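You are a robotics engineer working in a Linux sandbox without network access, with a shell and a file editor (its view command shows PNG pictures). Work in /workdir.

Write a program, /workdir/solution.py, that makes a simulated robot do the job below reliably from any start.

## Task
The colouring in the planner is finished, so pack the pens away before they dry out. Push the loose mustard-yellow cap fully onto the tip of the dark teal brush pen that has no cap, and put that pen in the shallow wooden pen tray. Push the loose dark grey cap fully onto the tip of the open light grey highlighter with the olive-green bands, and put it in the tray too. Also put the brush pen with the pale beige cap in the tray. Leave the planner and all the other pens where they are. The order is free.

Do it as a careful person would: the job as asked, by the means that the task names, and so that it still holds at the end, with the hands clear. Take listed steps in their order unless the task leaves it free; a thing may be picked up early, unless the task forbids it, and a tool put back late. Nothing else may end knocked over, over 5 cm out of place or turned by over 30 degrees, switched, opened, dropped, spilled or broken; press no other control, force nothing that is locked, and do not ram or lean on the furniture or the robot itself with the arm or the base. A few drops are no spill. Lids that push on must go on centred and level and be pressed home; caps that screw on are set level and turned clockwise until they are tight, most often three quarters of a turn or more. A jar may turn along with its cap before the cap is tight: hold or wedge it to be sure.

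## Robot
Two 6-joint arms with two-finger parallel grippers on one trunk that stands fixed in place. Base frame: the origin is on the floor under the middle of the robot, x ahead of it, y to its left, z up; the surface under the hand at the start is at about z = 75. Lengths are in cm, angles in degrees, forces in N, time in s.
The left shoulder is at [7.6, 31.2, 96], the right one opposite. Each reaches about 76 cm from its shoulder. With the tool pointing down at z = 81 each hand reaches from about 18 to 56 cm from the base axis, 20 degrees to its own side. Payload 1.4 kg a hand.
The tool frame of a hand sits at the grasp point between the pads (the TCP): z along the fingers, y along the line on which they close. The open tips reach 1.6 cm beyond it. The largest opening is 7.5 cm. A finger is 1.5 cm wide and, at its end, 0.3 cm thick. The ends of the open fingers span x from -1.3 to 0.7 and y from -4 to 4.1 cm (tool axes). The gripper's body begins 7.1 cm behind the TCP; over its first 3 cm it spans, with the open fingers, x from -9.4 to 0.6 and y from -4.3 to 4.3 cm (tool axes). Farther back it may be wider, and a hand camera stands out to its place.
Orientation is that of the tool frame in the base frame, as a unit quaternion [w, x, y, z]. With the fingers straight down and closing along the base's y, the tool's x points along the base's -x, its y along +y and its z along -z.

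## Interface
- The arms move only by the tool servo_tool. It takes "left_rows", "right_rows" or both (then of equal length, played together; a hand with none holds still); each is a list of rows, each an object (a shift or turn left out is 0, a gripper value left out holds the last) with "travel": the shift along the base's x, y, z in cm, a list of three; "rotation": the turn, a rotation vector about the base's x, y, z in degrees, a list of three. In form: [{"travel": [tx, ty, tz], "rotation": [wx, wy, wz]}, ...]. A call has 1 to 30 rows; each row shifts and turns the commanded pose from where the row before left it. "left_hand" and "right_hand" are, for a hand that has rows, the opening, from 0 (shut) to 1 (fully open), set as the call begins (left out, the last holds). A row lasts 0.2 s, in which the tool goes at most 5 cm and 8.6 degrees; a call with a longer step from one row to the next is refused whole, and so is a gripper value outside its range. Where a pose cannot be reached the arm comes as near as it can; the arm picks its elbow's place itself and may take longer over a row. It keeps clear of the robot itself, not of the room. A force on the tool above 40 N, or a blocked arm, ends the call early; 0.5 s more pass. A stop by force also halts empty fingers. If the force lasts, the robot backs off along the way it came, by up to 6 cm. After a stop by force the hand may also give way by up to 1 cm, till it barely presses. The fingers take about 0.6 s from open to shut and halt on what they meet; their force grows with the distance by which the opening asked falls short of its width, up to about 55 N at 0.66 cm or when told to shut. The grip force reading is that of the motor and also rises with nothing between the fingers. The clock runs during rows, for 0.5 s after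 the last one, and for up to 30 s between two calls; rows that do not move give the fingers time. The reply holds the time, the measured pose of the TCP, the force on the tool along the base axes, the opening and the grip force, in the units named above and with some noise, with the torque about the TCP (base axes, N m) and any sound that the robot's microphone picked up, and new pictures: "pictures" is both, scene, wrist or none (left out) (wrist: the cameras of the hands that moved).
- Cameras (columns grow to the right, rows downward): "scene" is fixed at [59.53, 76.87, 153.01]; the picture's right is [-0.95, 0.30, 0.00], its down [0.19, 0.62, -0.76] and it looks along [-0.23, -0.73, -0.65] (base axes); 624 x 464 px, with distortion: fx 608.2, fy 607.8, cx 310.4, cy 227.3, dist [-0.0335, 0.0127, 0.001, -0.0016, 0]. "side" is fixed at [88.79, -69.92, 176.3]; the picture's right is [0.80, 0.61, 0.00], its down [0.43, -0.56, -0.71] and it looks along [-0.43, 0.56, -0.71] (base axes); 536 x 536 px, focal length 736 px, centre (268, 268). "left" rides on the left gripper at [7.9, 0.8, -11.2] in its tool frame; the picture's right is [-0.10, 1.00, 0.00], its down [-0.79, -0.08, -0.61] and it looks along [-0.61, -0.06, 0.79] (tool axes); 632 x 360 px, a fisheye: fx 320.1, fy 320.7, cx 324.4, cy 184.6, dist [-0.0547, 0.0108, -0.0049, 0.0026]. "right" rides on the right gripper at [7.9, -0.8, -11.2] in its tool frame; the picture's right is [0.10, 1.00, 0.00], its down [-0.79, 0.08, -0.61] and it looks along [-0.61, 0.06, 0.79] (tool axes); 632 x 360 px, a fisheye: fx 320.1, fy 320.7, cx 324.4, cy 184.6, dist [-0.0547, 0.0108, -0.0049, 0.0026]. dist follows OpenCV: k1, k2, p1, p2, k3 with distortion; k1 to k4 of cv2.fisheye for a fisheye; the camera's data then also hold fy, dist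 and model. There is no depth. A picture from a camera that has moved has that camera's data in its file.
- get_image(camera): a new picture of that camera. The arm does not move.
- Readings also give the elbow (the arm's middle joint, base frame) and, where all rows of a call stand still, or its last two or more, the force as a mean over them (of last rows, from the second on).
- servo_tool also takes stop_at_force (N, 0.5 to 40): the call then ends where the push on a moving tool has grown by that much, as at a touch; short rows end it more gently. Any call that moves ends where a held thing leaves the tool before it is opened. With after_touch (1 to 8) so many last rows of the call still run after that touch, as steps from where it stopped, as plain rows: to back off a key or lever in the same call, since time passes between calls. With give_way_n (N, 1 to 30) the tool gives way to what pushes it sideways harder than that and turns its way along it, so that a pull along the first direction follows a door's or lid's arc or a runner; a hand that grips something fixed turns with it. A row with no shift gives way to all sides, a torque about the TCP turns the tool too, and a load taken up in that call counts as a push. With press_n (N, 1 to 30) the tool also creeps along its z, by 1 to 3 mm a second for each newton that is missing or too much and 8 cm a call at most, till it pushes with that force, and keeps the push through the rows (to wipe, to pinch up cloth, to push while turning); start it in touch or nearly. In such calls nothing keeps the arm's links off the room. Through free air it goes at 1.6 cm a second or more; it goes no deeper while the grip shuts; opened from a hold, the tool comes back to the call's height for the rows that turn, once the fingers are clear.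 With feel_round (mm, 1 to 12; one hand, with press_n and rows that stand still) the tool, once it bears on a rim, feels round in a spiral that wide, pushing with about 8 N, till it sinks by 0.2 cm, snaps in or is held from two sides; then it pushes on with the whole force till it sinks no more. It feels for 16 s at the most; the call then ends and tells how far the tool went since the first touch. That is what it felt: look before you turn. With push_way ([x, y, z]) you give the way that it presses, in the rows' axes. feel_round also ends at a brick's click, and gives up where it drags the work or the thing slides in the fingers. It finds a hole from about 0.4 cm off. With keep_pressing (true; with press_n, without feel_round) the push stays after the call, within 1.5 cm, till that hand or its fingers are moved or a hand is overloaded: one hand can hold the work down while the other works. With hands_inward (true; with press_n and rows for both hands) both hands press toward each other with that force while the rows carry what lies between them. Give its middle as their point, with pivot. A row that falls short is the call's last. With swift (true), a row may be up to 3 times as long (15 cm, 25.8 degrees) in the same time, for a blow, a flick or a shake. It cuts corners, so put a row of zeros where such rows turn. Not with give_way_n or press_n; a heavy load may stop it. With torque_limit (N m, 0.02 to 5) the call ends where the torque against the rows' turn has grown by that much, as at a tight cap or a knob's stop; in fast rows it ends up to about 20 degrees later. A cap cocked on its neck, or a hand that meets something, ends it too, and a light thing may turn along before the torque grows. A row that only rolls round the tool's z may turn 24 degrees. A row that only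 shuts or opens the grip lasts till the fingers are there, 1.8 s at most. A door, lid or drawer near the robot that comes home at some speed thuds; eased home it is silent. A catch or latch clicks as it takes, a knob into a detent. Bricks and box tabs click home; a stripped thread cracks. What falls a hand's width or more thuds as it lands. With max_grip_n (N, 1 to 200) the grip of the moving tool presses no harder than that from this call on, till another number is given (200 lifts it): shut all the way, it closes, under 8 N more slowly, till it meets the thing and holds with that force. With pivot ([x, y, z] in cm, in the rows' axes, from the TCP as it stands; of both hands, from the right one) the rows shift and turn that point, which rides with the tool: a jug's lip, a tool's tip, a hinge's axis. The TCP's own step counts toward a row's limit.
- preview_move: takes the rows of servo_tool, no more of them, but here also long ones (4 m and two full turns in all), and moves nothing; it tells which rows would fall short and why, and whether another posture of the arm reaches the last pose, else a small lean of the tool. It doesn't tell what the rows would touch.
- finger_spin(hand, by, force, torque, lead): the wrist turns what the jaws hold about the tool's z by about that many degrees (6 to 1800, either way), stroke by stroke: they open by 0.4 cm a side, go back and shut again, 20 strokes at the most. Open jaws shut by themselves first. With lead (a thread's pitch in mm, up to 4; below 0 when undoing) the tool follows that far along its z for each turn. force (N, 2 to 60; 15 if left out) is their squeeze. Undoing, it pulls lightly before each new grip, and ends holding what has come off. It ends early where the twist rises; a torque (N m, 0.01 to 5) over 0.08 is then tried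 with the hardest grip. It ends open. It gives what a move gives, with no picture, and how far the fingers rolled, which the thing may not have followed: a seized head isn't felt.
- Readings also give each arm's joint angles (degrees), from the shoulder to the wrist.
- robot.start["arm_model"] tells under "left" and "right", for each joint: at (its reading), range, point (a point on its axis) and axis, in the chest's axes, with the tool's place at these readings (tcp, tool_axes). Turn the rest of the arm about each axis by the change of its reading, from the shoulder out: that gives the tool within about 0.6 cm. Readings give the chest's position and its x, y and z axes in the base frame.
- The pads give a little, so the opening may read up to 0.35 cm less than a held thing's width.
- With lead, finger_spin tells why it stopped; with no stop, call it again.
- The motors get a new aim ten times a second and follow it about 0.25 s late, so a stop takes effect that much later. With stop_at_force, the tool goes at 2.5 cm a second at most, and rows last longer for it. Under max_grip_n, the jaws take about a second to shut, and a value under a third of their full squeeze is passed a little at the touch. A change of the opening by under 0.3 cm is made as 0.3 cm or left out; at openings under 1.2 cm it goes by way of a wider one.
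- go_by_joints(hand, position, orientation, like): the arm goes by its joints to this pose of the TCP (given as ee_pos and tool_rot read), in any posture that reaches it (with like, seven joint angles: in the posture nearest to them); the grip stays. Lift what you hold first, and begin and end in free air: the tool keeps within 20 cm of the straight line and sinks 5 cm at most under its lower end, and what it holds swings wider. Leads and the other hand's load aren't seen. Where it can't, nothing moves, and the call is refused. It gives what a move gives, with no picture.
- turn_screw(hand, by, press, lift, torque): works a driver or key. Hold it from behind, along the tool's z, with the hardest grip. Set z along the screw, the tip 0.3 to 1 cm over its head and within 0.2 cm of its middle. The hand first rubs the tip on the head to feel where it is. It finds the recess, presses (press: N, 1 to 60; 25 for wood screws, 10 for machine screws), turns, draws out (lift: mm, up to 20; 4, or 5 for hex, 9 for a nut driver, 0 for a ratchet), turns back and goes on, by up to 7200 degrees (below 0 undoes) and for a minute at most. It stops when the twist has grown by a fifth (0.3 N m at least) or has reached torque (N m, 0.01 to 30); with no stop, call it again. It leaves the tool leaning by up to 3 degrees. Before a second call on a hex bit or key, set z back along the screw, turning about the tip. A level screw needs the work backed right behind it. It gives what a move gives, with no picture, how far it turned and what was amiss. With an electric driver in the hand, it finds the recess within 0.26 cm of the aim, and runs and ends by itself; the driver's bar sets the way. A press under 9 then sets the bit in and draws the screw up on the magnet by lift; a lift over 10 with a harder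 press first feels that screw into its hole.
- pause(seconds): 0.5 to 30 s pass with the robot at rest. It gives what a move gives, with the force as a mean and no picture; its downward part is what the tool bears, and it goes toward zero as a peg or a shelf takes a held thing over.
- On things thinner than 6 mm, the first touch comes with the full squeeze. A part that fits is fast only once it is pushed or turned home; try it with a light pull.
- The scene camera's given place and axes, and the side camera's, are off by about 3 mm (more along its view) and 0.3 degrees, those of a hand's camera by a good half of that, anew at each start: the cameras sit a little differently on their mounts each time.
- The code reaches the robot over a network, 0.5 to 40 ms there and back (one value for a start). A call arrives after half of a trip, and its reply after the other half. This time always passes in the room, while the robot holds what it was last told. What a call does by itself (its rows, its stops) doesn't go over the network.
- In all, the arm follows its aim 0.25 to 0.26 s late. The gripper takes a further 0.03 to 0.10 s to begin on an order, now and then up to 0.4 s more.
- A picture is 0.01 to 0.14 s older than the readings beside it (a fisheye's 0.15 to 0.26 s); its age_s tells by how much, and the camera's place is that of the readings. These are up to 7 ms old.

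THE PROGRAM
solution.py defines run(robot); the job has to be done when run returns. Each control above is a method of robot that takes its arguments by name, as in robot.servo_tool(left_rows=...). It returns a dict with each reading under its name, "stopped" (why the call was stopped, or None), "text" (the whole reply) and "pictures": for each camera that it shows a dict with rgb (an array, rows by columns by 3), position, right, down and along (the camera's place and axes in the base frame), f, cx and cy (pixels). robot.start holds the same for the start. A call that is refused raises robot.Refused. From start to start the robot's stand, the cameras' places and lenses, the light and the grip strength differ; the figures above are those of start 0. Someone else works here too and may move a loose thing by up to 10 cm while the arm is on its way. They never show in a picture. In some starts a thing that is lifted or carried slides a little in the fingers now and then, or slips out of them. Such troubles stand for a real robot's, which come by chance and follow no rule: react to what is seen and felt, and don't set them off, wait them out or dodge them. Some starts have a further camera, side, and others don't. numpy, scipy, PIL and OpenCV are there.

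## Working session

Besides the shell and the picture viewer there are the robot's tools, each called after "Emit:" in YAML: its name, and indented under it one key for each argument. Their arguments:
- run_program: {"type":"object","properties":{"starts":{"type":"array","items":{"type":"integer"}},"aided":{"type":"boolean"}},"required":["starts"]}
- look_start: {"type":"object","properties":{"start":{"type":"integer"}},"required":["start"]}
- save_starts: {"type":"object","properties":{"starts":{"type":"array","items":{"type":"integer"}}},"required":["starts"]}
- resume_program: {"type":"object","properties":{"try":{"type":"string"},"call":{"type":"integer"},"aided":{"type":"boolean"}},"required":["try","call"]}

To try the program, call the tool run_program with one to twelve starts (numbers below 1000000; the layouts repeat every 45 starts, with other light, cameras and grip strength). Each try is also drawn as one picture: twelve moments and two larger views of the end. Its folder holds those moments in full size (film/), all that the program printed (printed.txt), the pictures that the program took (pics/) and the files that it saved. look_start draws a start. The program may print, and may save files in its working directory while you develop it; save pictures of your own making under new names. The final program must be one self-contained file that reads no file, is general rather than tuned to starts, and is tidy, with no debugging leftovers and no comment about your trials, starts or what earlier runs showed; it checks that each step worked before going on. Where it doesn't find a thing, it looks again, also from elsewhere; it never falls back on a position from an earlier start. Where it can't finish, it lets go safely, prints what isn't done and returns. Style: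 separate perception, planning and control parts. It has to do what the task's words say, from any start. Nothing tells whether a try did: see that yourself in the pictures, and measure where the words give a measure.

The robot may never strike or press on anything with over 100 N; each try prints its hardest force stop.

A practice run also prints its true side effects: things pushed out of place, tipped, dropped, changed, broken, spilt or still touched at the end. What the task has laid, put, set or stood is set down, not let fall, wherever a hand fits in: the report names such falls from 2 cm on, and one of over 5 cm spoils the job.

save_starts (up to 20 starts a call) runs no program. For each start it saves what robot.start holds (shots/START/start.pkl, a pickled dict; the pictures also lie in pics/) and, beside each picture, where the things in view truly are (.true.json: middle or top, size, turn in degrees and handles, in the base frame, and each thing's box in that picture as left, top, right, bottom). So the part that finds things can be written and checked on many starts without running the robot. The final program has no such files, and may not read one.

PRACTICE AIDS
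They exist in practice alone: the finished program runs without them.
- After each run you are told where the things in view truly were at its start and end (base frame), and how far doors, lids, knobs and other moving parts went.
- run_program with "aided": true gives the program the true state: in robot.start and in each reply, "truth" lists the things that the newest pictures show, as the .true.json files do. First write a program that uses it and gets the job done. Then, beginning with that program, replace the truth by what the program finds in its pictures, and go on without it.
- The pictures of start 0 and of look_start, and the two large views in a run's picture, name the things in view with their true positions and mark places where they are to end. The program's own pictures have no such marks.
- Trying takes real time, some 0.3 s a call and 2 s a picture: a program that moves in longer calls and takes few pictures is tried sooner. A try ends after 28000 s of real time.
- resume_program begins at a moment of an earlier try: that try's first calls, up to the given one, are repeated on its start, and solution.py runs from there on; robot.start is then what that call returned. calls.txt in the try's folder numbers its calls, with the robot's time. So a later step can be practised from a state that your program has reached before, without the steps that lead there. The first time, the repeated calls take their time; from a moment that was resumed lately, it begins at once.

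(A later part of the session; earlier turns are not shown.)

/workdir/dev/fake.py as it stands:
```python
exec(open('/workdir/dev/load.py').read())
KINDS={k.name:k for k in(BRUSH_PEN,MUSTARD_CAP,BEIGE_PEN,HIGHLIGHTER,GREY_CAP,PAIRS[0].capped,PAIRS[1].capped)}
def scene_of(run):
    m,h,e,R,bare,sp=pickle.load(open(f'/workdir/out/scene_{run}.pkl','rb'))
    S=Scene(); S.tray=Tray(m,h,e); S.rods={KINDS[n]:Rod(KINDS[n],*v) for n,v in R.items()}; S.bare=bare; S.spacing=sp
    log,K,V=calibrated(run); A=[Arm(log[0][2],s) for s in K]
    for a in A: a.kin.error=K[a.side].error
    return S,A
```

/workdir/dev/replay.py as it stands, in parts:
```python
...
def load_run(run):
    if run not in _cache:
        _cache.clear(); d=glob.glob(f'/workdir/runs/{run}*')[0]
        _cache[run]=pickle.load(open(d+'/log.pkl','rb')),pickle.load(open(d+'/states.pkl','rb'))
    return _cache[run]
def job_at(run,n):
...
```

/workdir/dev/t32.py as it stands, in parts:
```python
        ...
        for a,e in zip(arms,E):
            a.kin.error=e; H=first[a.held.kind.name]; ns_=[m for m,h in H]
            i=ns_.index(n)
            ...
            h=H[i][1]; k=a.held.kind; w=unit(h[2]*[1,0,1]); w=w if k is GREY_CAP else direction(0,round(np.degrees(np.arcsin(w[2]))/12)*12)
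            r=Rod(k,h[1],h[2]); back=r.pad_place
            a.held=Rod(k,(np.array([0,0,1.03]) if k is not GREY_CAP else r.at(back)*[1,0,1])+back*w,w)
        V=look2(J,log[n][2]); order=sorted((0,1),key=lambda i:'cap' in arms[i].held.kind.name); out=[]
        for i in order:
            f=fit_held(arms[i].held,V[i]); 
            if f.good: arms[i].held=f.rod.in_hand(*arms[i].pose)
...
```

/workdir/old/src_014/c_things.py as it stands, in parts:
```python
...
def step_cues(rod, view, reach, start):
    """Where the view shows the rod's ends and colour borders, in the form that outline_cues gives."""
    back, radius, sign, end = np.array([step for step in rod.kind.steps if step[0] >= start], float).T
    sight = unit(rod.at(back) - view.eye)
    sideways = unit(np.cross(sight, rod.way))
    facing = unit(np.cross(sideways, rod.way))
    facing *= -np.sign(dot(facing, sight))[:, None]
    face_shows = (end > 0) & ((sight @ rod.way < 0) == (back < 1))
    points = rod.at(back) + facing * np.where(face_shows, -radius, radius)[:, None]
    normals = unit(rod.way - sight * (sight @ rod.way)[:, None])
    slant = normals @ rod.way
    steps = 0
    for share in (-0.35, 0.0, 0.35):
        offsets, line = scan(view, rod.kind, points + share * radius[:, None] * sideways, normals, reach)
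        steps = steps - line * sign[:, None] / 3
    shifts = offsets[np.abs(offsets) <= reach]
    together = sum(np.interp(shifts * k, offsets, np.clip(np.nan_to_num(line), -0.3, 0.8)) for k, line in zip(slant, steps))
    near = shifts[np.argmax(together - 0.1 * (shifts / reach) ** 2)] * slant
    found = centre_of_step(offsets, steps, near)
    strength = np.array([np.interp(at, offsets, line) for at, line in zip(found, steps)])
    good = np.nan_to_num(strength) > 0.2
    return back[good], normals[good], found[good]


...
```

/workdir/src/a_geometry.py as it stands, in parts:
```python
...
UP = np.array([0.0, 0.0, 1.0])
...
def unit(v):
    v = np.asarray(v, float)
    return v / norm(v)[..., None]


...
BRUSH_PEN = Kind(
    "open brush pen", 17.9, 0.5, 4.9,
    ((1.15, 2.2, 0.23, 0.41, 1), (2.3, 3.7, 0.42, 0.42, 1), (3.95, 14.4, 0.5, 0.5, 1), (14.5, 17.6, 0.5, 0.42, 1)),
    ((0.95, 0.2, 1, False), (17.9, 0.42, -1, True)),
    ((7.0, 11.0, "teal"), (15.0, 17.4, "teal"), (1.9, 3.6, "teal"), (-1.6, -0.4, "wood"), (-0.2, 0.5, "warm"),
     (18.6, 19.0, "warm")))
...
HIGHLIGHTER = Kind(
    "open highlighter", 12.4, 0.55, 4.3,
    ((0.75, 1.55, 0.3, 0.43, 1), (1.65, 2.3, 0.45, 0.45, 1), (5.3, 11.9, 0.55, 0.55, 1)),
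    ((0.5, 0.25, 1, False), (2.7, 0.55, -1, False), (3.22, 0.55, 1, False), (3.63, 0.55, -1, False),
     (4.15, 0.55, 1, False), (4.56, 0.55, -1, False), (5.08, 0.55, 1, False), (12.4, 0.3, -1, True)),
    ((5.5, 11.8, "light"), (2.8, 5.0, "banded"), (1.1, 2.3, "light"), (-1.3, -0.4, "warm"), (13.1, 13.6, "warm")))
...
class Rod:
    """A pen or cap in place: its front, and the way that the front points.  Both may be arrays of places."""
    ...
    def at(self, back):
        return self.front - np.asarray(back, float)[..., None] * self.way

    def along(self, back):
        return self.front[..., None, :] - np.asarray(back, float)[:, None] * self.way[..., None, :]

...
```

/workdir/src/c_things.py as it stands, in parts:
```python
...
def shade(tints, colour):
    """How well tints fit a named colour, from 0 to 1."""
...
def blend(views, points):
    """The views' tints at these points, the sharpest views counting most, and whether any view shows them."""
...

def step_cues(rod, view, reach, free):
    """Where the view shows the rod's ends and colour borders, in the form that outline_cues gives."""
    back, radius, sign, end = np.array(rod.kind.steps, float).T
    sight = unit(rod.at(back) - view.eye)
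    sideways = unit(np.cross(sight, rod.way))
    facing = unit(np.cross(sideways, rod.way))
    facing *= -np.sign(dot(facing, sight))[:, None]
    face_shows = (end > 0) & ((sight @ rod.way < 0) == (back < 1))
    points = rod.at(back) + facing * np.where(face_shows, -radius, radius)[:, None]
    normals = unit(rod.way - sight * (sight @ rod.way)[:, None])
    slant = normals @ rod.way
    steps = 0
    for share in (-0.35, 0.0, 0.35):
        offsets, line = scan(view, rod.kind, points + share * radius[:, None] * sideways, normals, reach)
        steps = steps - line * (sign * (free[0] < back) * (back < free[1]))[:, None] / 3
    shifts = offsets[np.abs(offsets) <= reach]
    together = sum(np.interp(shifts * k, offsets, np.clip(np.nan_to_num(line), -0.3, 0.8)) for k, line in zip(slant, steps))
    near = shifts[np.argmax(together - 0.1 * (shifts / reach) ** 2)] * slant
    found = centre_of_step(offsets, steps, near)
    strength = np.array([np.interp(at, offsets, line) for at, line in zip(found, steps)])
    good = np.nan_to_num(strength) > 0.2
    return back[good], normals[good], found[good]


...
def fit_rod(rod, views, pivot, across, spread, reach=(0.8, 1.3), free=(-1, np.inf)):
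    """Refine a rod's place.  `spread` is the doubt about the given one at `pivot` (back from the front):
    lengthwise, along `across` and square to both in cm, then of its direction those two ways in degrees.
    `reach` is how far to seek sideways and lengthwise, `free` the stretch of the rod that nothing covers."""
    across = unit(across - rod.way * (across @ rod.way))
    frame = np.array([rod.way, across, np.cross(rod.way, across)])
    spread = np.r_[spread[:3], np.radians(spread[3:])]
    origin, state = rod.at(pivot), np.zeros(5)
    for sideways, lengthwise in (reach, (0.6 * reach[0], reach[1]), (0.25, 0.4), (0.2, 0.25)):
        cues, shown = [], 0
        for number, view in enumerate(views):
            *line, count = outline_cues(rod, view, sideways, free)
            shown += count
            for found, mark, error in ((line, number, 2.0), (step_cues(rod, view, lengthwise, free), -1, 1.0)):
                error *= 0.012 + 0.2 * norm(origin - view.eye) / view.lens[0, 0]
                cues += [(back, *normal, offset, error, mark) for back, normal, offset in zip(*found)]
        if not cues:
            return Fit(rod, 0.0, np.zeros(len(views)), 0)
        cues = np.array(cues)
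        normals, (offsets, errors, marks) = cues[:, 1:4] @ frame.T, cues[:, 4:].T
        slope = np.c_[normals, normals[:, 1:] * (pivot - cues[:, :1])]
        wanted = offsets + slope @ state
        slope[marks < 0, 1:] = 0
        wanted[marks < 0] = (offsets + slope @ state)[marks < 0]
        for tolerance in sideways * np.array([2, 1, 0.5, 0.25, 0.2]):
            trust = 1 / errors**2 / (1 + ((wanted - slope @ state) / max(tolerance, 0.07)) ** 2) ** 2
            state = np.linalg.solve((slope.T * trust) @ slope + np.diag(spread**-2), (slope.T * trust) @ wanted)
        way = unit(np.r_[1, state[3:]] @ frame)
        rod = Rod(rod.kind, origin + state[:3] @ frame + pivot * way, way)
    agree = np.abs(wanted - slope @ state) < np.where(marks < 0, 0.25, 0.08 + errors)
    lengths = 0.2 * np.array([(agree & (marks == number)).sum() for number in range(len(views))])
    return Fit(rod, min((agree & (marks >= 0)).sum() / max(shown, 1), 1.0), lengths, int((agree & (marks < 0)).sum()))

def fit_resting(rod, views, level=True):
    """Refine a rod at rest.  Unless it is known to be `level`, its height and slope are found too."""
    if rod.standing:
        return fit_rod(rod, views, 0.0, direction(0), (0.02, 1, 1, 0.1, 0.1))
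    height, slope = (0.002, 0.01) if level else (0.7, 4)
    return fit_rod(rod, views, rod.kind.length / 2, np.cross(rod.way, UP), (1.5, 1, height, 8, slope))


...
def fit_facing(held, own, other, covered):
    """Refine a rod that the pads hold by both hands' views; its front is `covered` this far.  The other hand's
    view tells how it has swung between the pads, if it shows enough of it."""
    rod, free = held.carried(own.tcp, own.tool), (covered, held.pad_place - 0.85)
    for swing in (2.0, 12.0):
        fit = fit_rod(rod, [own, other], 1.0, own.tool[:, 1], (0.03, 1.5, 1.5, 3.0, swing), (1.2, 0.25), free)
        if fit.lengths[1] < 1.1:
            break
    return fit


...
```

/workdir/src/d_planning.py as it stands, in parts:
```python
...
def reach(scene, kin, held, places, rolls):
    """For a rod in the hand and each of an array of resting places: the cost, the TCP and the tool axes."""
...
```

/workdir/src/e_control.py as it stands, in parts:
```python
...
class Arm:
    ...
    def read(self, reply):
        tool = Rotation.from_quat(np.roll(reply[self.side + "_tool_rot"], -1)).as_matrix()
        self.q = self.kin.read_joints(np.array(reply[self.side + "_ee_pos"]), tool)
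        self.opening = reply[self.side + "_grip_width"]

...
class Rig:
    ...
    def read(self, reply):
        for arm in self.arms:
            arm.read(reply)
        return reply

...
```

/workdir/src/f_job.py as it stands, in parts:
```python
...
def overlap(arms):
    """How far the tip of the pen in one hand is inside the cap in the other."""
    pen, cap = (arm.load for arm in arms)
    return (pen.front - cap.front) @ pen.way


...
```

View /workdir/out/a.png

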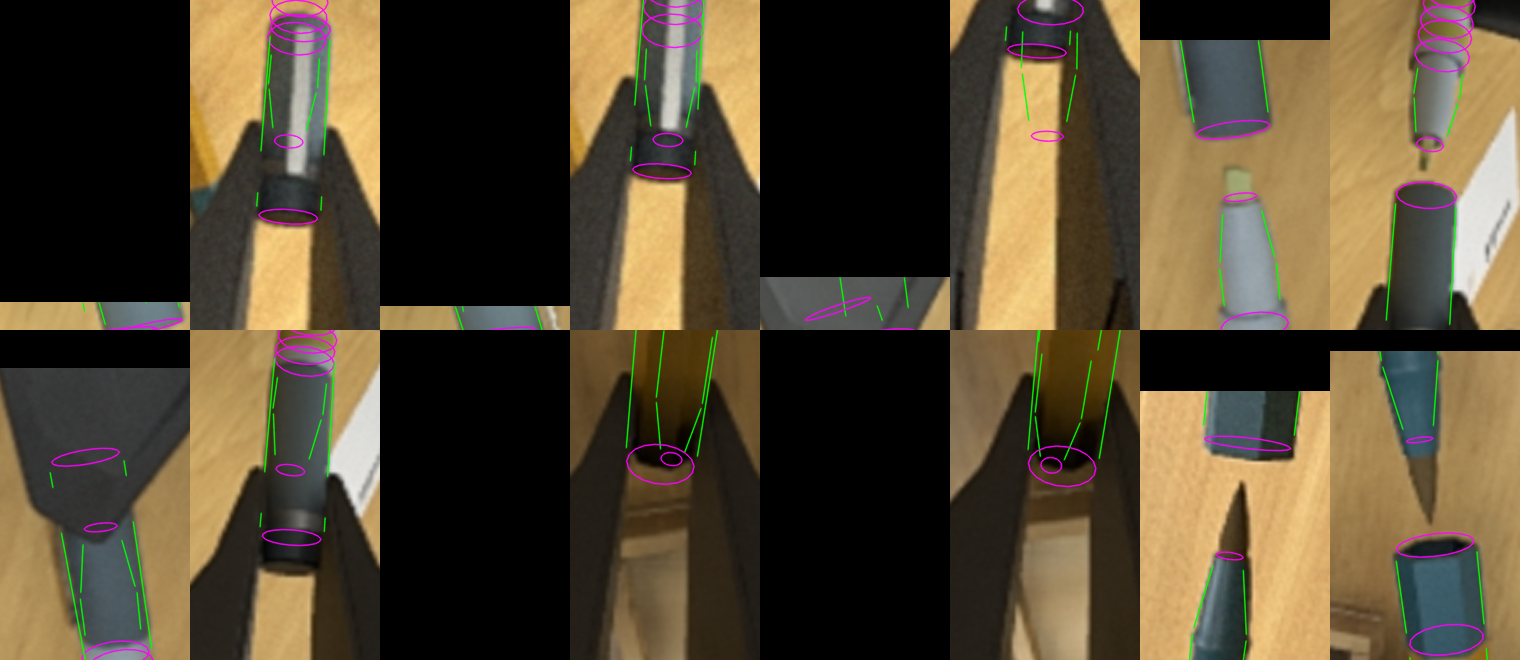

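```bash
cd /workdir; python3 - <<'EOF'
def sub(f,a,b):
    s=open(f).read(); assert s.count(a)==1,(f,a,s.count(a)); open(f,'w').write(s.replace(a,b))
C='src/c_things.py'
sub(C,'''        slope[marks < 0, 1:] = 0
        wanted[marks < 0] = (offsets + slope @ state)[marks < 0]
''','')
sub(C,'''            for found, mark, error in ((line, number, 2.0), (step_cues(rod, view, lengthwise, free), -1, 1.0)):
''','''            steps = step_cues(rod, view, lengthwise) if reach[1] else ()
            for found, mark, error in ((line, number, 2.0), (steps, -1, 1.0)):
''')
sub(C,"def step_cues(rod, view, reach, free):","def step_cues(rod, view, reach):")
sub(C,"line * (sign * (free[0] < back) * (back < free[1]))[:, None] / 3","line * sign[:, None] / 3")
sub(C,"(0.03, 1.5, 1.5, 3.0, swing), (1.2, 0.25), free)","(0.002, 1.5, 1.5, 3.0, swing), (1.2, 0), free)")
sub(C,"`reach` is how far to seek sideways and lengthwise, `free` the stretch of the rod that nothing covers.","`reach` is how far to seek sideways and lengthwise, `free` the stretch of its outline that nothing covers.")
T='dev/t32.py'
s=open(T).read(); a=s.index("            a.kin.error=e; H=first"); b=s.index("            r=Rod(k,h[1],h[2])")
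s=s[:a]+'''            a.kin.error=e; H=first[a.held.kind.name]; k=a.held.kind
            t0=max(int(l[1:].split()[0]) for l in open(glob.glob(f'runs/{run}*/notes.txt')[0]) if 'TAKE '+k.name in l and int(l[1:].split()[0])<n)
            h=[h for m,h in H if m>t0][0]; w=unit(h[2]*[1,0,1])
'''+s[b:]
s=s.replace("for i in order:\n            f=fit_held","for i in order if overlap([arms[i] for i in order])<0 else order[:1]:\n            f=fit_held").replace("ov+0.3","ov+0.45")
open(T,'w').write(s)
EOF
time python3 dev/t32.py 014_start1:87,139,158 014_start3:94,112,219,223 014_start2:265,269 014_start0:87,261,265
```

```text
   ghlighter back 5.04 sup 1.00 len [1.8 1.8] anch 0 moved [ 0.   -0.01  0.06] swing -0.1 yaw -0.5 rise 14.6 true 75
   grey cap back 2.77 sup 1.00 len [1.4 0. ] anch 0 moved [-0. -0.  0.] swing -0.0 yaw 0.0 rise -13.5 true 77
014_start1 87 gap 2.27 miss 0.41 skew 2.0
   ghlighter back 5.05 sup 1.00 len [1.8 1.8] anch 0 moved [ 0.   -0.    0.02] swing -0.6 yaw 0.2 rise 15.4 true 75
   grey cap back 2.78 sup 1.00 len [1.4 1. ] anch 0 moved [-0.07  0.    0.06] swing -0.1 yaw -0.1 rise -9.1 true 81
014_start1 139 gap 0.66 miss 0.24 skew 10.2
   ghlighter back 5.00 sup 0.00 len [0. 0.] anch 0 moved [ 0. -0.  0.] swing -0.0 yaw 0.1 rise 14.3 true 76
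   grey cap back 2.74 sup 1.00 len [1.4 1.8] anch 0 moved [-0.08 -0.05  0.07] swing -1.0 yaw -0.1 rise -9.9 true 80
014_start1 158 gap -1.94 miss 0.12 skew 11.4
   ghlighter back 5.11 sup 1.00 len [1.8 1.8] anch 0 moved [ 0.    0.   -0.01] swing 0.5 yaw 0.1 rise 12.9 true 77
   grey cap back 2.53 sup 1.00 len [1.2 1.2] anch 0 moved [ 0.16 -0.02 -0.13] swing -0.8 yaw 0.1 rise -15.3 true 74
014_start3 94 gap 0.55 miss 0.05 skew 3.8
   ghlighter back 5.09 sup 0.00 len [0. 0.] anch 0 moved [0. 0. 0.] swing -0.0 yaw -0.1 rise 13.2 true 76
   grey cap back 2.71 sup 1.00 len [1.4 1.8] anch 0 moved [ 0.22 -0.08 -0.19] swing 0.1 yaw -0.1 rise -15.7 true 74
014_start3 112 gap -2.58 miss 0.03 skew 3.9
   brush pen back 5.13 sup 1.00 len [2.8 1. ] anch 0 moved [-0.   -0.01  0.03] swing 0.1 yaw -0.5 rise -15.1 true 104
   stard cap back 4.08 sup 1.00 len [2.2 0.6] anch 0 moved [ 0.   -0.02 -0.27] swing -0.0 yaw 0.1 rise 11.5 true 102
014_start3 219 gap 1.03 miss 0.78 skew 3.6
   brush pen back 5.12 sup 1.00 len [2.8 1.4] anch 0 moved [-0.   -0.01  0.05] swing 0.2 yaw -0.4 rise -15.1 true 104
   stard cap back 4.08 sup 1.00 len [2.2 1. ] anch 0 moved [ 0.   -0.02 -0.33] swing -0.2 yaw 0.1 rise 2.1 true 92
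014_start3 223 gap 0.79 miss 0.15 skew 12.9
   brush pen back 5.38 sup 1.00 len [3.  1.2] anch 0 moved [-0.  0. -0.] swing -0.6 yaw 0.3 rise 0.8 true 89
   stard cap back 4.04 sup 0.93 len [2.2 0.6] anch 0 moved [-0.   -0.02  0.25] swing 0.0 yaw 0.1 rise -1.7 true 88
014_start2 265 gap 0.88 miss 0.15 skew 0.9
   brush pen back 5.37 sup 1.00 len [3.  1.4] anch 0 moved [0.   0.   0.02] swing -0.1 yaw 0.3 rise 0.6 true 89
   stard cap back 4.04 sup 0.93 len [2.2 0.6] anch 0 moved [-0.   -0.02  0.25] swing -0.0 yaw 0.1 rise -1.9 true 88
014_start2 269 gap 0.80 miss 0.07 skew 1.3
   ghlighter back 5.01 sup 1.00 len [1.8 1.8] anch 0 moved [-0.    0.   -0.01] swing -0.6 yaw 0.4 rise 11.3 true 79
   grey cap back 2.38 sup 1.00 len [1. 0.] anch 0 moved [-0.   -0.01  0.  ] swing -0.0 yaw 0.2 rise -10.4 true 80
014_start0 87 gap 2.17 miss 0.89 skew 7.8
   brush pen back 5.15 sup 1.00 len [2.8 0.6] anch 0 moved [ 0.   -0.01 -0.03] swing -0.0 yaw -0.3 rise -14.9 true 104
   stard cap back 4.12 sup 0.83 len [1.8 0.2] anch 0 moved [ 0.   -0.02 -0.42] swing -0.0 yaw 0.7 rise 12.8 true 102
014_start0 261 gap 1.12 miss 0.78 skew 2.1
   brush pen back 5.16 sup 1.00 len [2.8 1.2] anch 0 moved [ 0.   -0.   -0.04] swing 0.1 yaw -0.3 rise -15.0 true 104
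   stard cap back 4.15 sup 0.81 len [2.  0.6] anch 0 moved [ 0.   -0.02 -0.43] swing -0.1 yaw 0.5 rise 11.7 true 101
014_start0 265 gap 0.37 miss 1.10 skew 3.5
real	0m9.828s
user	0m11.060s
sys	0m0.616s
```

View /workdir/out/a.png

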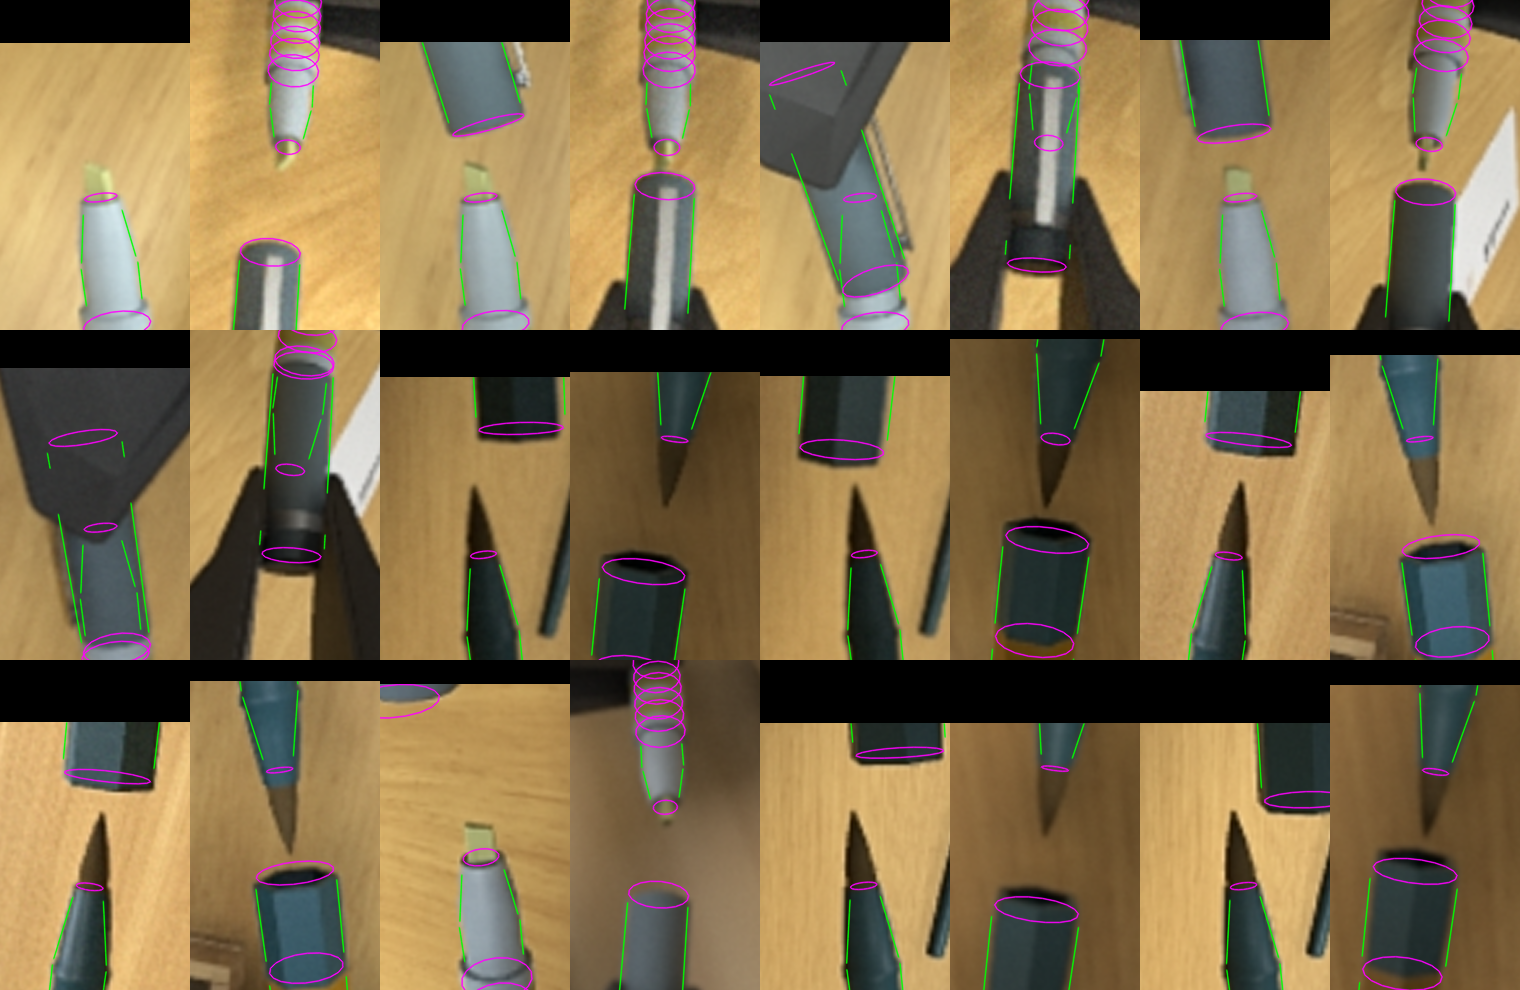

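```bash
cd /workdir; grep -h -B1 "does not show" runs/014_start*/notes.txt | grep spot | cut -c1-150; grep -c "does not show" runs/014_start*/notes.txt; cat dev/v3.py; grep -h "TROUBLE" runs/014_start[02]/notes.txt | cut -c1-120
```

```text
[301 t649]  spot beige-capped pen mid [58.36 10.6  75.5 ] hd -24.2 rise -0.0 sure 0.08 moved [ 0.21 -0.02 -0.  ] T (array([57.4, 11. , 75.5]), -114.0,
[337 t742]  spot beige-capped pen mid [58.38 10.62 75.5 ] hd -24.3 rise 0.0 sure 0.16 moved [0.16 0.03 0.  ] T (array([57.4, 11. , 75.5]), -114.0, 90)
[228 t501]  spot open brush pen mid [27.84 20.4  75.5 ] hd -20.0 rise 0.0 sure 0.00 moved [-0.    0.44 -0.  ] T (array([28.1, 20.5, 75.5]), -110.0, 90
runs/014_start0/notes.txt:1
runs/014_start1/notes.txt:2
runs/014_start2/notes.txt:1
runs/014_start3/notes.txt:0
exec(open('dev/replay.py').read())
# v3.py run:call:kind ...  zoom on the latest known resting rod
ims=[]
for a in sys.argv[1:]:
    run,n,name=a.split(':'); n=int(n); kind=[k for nm,k in KINDS.items() if name in nm][0]
    log,states=load_run(run)
    J,V=job_at(run,n)
    for s in [s for s in states if s[0]<=n][::-1]:
        R=pickle.loads(s[2])['rods']
        if kind.name in R: break
    rod=Rod(kind,*R[kind.name]); r,sure=recognise(rod,V); f=fit_resting(rod,V); print(a,r.middle,sure,f.support,f.lengths,f.anchors)
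    k=2.4 if kind.length<6 else 1.2
    ims+=[show(V[0],[],k,rod.middle if kind.length<6 else V[0].tcp,(250,420),False),show(V[0],[r],k,rod.middle if kind.length<6 else V[0].tcp,(250,420))]
mont(ims,'out/a.png',6)
[110 t247] TROUBLE the grey cap is not fast
[143 t319] TROUBLE the grey cap does not line up with its pen
[281 t610] TROUBLE the mustard cap does not go over the tip
[312 t669] TROUBLE the mustard cap does not line up with its pen
[329 t709] TROUBLE the mustard cap is out of the right hand's reach there
[348 t760] TROUBLE the tray does not show where it was
[100 t234] TROUBLE the grey cap does not line up with its pen
[128 t287] TROUBLE the grey cap does not line up with its pen
[228 t501] TROUBLE the open brush pen does not show where it was
[285 t625] TROUBLE the mustard cap does not line up with its pen
[286 t627] TROUBLE the right hand has no free way
[286 t627] TROUBLE the right hand has no free way
```

```bash
cd /workdir; cat >> dev/v3.py <<'EOF'
EOF
python3 - <<'EOF'
s=open('/workdir/dev/v3.py').read()
s=s.replace("    k=2.4 if","""    if not r.standing:
        for first,last,col,off in [p+(0.,) for p in kind.colours]+[(0.2*kind.length,0.9*kind.length,'warm',sd*(kind.radius+.6)) for sd in (-1,1)]:
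            t,seen=blend(V,r.along(np.linspace(first,last,7))+off*unit(np.cross(r.way,UP)))
            if seen.any(): print('   ',first,last,col,off,'seen',seen.sum(),'fit',shade(t[seen],col).mean().round(2),t[seen].mean(0))
    k=2.4 if""")
open('/workdir/dev/v3.py','w').write(s)
EOF
python3 dev/v3.py 014_start1:301:beige 014_start1:337:beige "014_start2:228:open brush"
```

```text
014_start1:301:beige [58.16 10.71 75.5 ] 0.08239087737923788 1.0 [9.4] 1
    8.0 12.0 teal 0.0 seen 7 fit 1.0 [ 1.08  0.58 -0.62]
    3.55 4.35 teal 0.0 seen 7 fit 1.0 [ 0.85  0.41 -0.98]
    0.5999999999999996 2.4 beige 0.0 seen 7 fit 0.07 [ 0.42  0.12 -0.5 ]
    3.78 17.009999999999998 warm -1.1 seen 5 fit 1.0 [ 0.   -0.01 -0.36]
    3.78 17.009999999999998 warm 1.1 seen 5 fit 1.0 [-0.02 -0.02 -0.34]
014_start1:337:beige [58.18 10.73 75.5 ] 0.16547925933096722 1.0 [9.4] 1
    8.0 12.0 teal 0.0 seen 7 fit 1.0 [ 1.09  0.58 -0.62]
    3.55 4.35 teal 0.0 seen 7 fit 1.0 [ 0.85  0.4  -0.99]
    0.5999999999999996 2.4 beige 0.0 seen 7 fit 0.14 [ 0.42  0.13 -0.46]
    3.78 17.009999999999998 warm -1.1 seen 5 fit 1.0 [ 0.   -0.02 -0.38]
    3.78 17.009999999999998 warm 1.1 seen 5 fit 1.0 [-0.02 -0.01 -0.35]
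014_start2:228:open brush [27.9  20.45 75.5 ] 0.0 1.0 [16.6] 2
    7.0 11.0 teal 0.0 seen 7 fit 1.0 [ 0.99  0.5  -0.83]
    15.0 17.4 teal 0.0 seen 7 fit 1.0 [ 1.09  0.6  -0.95]
    1.9 3.6 teal 0.0 seen 7 fit 1.0 [ 1.02  0.51 -0.47]
    -1.6 -0.4 wood 0.0 seen 6 fit 1.0 [0.16 0.03 0.09]
    -0.2 0.5 warm 0.0 seen 7 fit 1.0 [ 0.05  0.02 -0.56]
    3.58 16.11 warm -1.1 seen 7 fit 1.0 [-0.03 -0.01 -0.3 ]
    3.58 16.11 warm 1.1 seen 7 fit 1.0 [-0.03 -0.02 -0.55]
```

View /workdir/out/a.png

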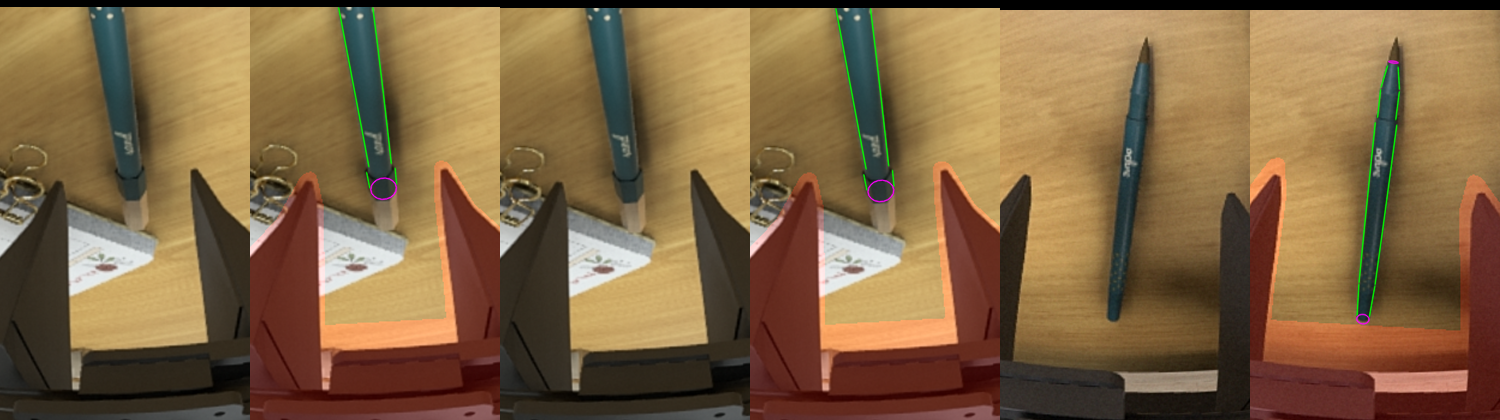

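```bash
cd /workdir; cat > dev/t33.py <<'EOF'
exec(open('dev/replay.py').read())
for run in ('014_start0','014_start1','014_start2','014_start3'):
    log,states=load_run(run)
    for l in open(f'runs/{run}/notes.txt'):
        if 'spot open' in l:
            n=int(l[1:].split()[0]); kind=BRUSH_PEN if 'brush pen mid' in l else HIGHLIGHTER
            J,V=job_at(run,n); rod=None
            for s in [s for s in states if s[0]<=n][::-1]:
                R=pickle.loads(s[2])['rods']
                if kind.name in R: rod=Rod(kind,*R[kind.name]); break
            if rod is None or not V: continue
            f=fit_resting(rod,V); rod=f.rod
            if not f.good: continue
            first,last,slim,full,_=kind.outline[0]
            back=np.r_[np.linspace(first,last,5),kind.length-0.3-np.linspace(0,1,5)]
            t,seen=blend(V,rod.at(back)[:,None]+np.linspace(-.7,.7,15)[:,None]*np.cross(rod.way,UP))
            if seen.all(): print(run,n,kind.name,np.clip(t[...,0],0,1).sum(1).round(1),((t[...,0]>0.5*t[...,0].max(1,keepdims=True)).sum(1)))
EOF
python3 dev/t33.py; cat dev/t16.py | head -40
```

```text
014_start0 32 open highlighter [6.  6.6 7.1 7.4 7.5 8.9 9.2 9.4 9.4 9.5] [ 7  9  9  9  9 11 11 12 12 12]
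014_start0 35 open highlighter [6.5 6.9 7.3 7.7 7.7 9.2 9.5 9.6 9.5 9.6] [ 7  8  9  9  9 12 12 12 12 12]
014_start0 57 open highlighter [7.5 7.9 8.2 8.4 8.5 9.4 9.7 9.8 9.7 9.8] [ 8  9  9 10 10 11 12 12 12 13]
014_start0 71 open highlighter [6.8 7.2 7.6 7.7 7.8 9.5 9.6 9.6 9.7 9.7] [ 7  9  9  9  9 11 13 13 13 13]
014_start0 74 open highlighter [6.9 7.3 7.7 7.9 8.  9.3 9.5 9.5 9.6 9.6] [ 7  9  9  9  9 11 11 11 12 13]
014_start0 158 open highlighter [5.2 5.9 6.4 6.7 6.8 8.5 8.7 8.7 8.7 8.7] [ 7  8  9  9  9 11 11 11 11 11]
014_start0 202 open brush pen [4.3 5.3 5.9 6.3 7.  8.6 8.8 8.9 9.  9.1] [4 5 5 7 7 9 9 9 9 9]
014_start0 205 open brush pen [4.9 5.4 5.9 6.8 7.7 8.5 8.6 8.7 8.7 8.7] [5 5 6 7 7 8 9 9 9 9]
014_start0 227 open brush pen [4.8 5.7 6.3 6.8 7.5 8.3 8.5 8.6 8.7 8.8] [5 5 5 7 7 9 9 9 9 9]
014_start0 244 open brush pen [6.  6.7 7.2 7.6 8.1 6.6 7.1 7.2 7.3 7.4] [5 6 7 7 7 7 7 7 7 8]
014_start0 326 open brush pen [6.2 7.  7.6 8.  8.5 8.1 8.2 8.3 8.4 8.5] [5 6 7 7 8 7 7 7 7 8]
014_start1 70 open highlighter [5.5 6.  6.5 6.6 6.6 7.7 7.9 8.  8.1 8.1] [ 7  8  9  9  9 11 11 11 11 11]
014_start1 72 open highlighter [5.5 5.9 6.3 6.6 6.6 7.5 7.7 7.7 7.7 7.7] [ 7  7  9  9  9 11 11 11 11 11]
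014_start1 202 open brush pen [3.3 4.8 5.6 6.2 6.7 8.8 9.1 9.1 9.1 9. ] [4 5 5 5 7 8 9 9 9 9]
014_start1 227 open brush pen [2.7 4.2 5.  5.6 6.1 9.  9.  9.1 9.1 9.2] [4 5 5 6 7 9 9 9 9 9]
014_start1 246 open brush pen [6.4 7.1 7.6 7.9 8.2 7.4 8.  8.1 8.1 8.2] [5 7 7 7 8 7 7 7 7 7]
014_start1 280 open brush pen [5.4 6.  6.6 7.1 7.7 7.8 8.1 8.1 8.2 8.3] [5 6 7 7 7 7 7 7 7 7]
014_start2 66 open highlighter [5.6 6.2 6.7 6.9 7.  9.4 9.7 9.8 9.8 9.9] [ 7  8  9  9  9 11 11 12 12 12]
014_start2 68 open highlighter [ 5.7  6.3  6.8  7.   7.   9.8 10.1 10.2 10.2 10.2] [ 7  9  9  9  9 11 12 12 12 12]
014_start2 146 open highlighter [6.6 7.1 7.4 7.6 7.6 7.9 8.3 8.4 8.4 8.5] [ 8  9  9  9  9 11 11 11 11 11]
014_start2 228 open brush pen [6.7 7.4 8.  8.4 8.9 7.4 7.6 7.6 7.8 8. ] [6 6 7 7 8 7 7 7 7 7]
014_start2 246 open brush pen [6.7 7.3 7.9 8.3 8.8 7.5 7.7 8.  8.2 8.3] [6 6 7 7 8 7 7 7 7 7]
014_start3 32 open highlighter [6.6 7.  7.5 7.8 7.8 9.4 9.6 9.7 9.8 9.8] [ 7  8  9  9  9 11 11 11 12 12]
014_start3 35 open highlighter [6.8 7.2 7.6 7.9 8.  9.5 9.7 9.7 9.8 9.9] [ 7  8  9  9  9 11 12 12 12 12]
014_start3 57 open highlighter [ 7.7  8.1  8.4  8.6  8.7 10.  10.2 10.2 10.2 10.2] [ 8  9  9 10 10 12 12 12 12 12]
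014_start3 70 open highlighter [ 7.8  8.2  8.5  8.7  8.7 10.2 10.4 10.5 10.5 10.6] [ 8  9  9 10 10 12 12 13 13 13]
014_start3 73 open highlighter [ 8.1  8.4  8.7  9.   9.  10.2 10.4 10.5 10.6 10.6] [ 8  9  9 10 10 12 12 12 13 13]
014_start3 159 open brush pen [4.5 5.9 6.6 6.9 7.5 8.9 9.1 9.2 9.2 9.3] [5 5 5 7 7 9 9 9 9 9]
014_start3 181 open brush pen [2.  3.4 4.2 5.  5.6 8.8 9.2 9.3 9.3 9.3] [4 4 5 6 7 8 9 9 9 9]
014_start3 198 open brush pen [6.2 7.1 7.6 8.  8.4 7.6 7.9 8.  8.2 8.5] [5 6 7 7 8 7 7 7 7 7]
exec(open('dev/load.py').read())
ims=[]
for run,sh in(('010_start0',(0,0)),('010_start5',(-5,-5)),('010_start6',(-10,0)),('010_start7',(-5,0))):
    log,K,V=calibrated(run); V=[v for i,v in enumerate(V) if i%11 in(0,1,2,3,4,5,8)]
    t=time.time(); T=TableMap(V); S=Scene(); S.update(T,[BRUSH_PEN,MUSTARD_CAP,BEIGE_PEN,HIGHLIGHTER,GREY_CAP,PAIRS[0].capped,PAIRS[1].capped])
    print(run,round(time.time()-t,1),'tray',S.tray.middle-sh,round(S.tray.heading,2),round(S.tray.edge,2))
    for k,r in S.rods.items(): print(f'  {k.name:20s}',r.middle-np.r_[sh,0],r.way,round(recognise(r,V)[1],2))
    room=S.room(S.plan.points(75)); im=np.dstack([T.bare*120,np.clip(room*60,0,255),(room<=0)*150]).astype(np.uint8); ims.append(im[::-1,::-1])
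    pickle.dump((S.tray.middle,S.tray.heading,S.tray.edge,{k.name:(r.front,r.way) for k,r in S.rods.items()},S.bare,S.spacing),open(f'out/scene_{run}.pkl','wb'))
mont(ims,'out/a.png',2)
```

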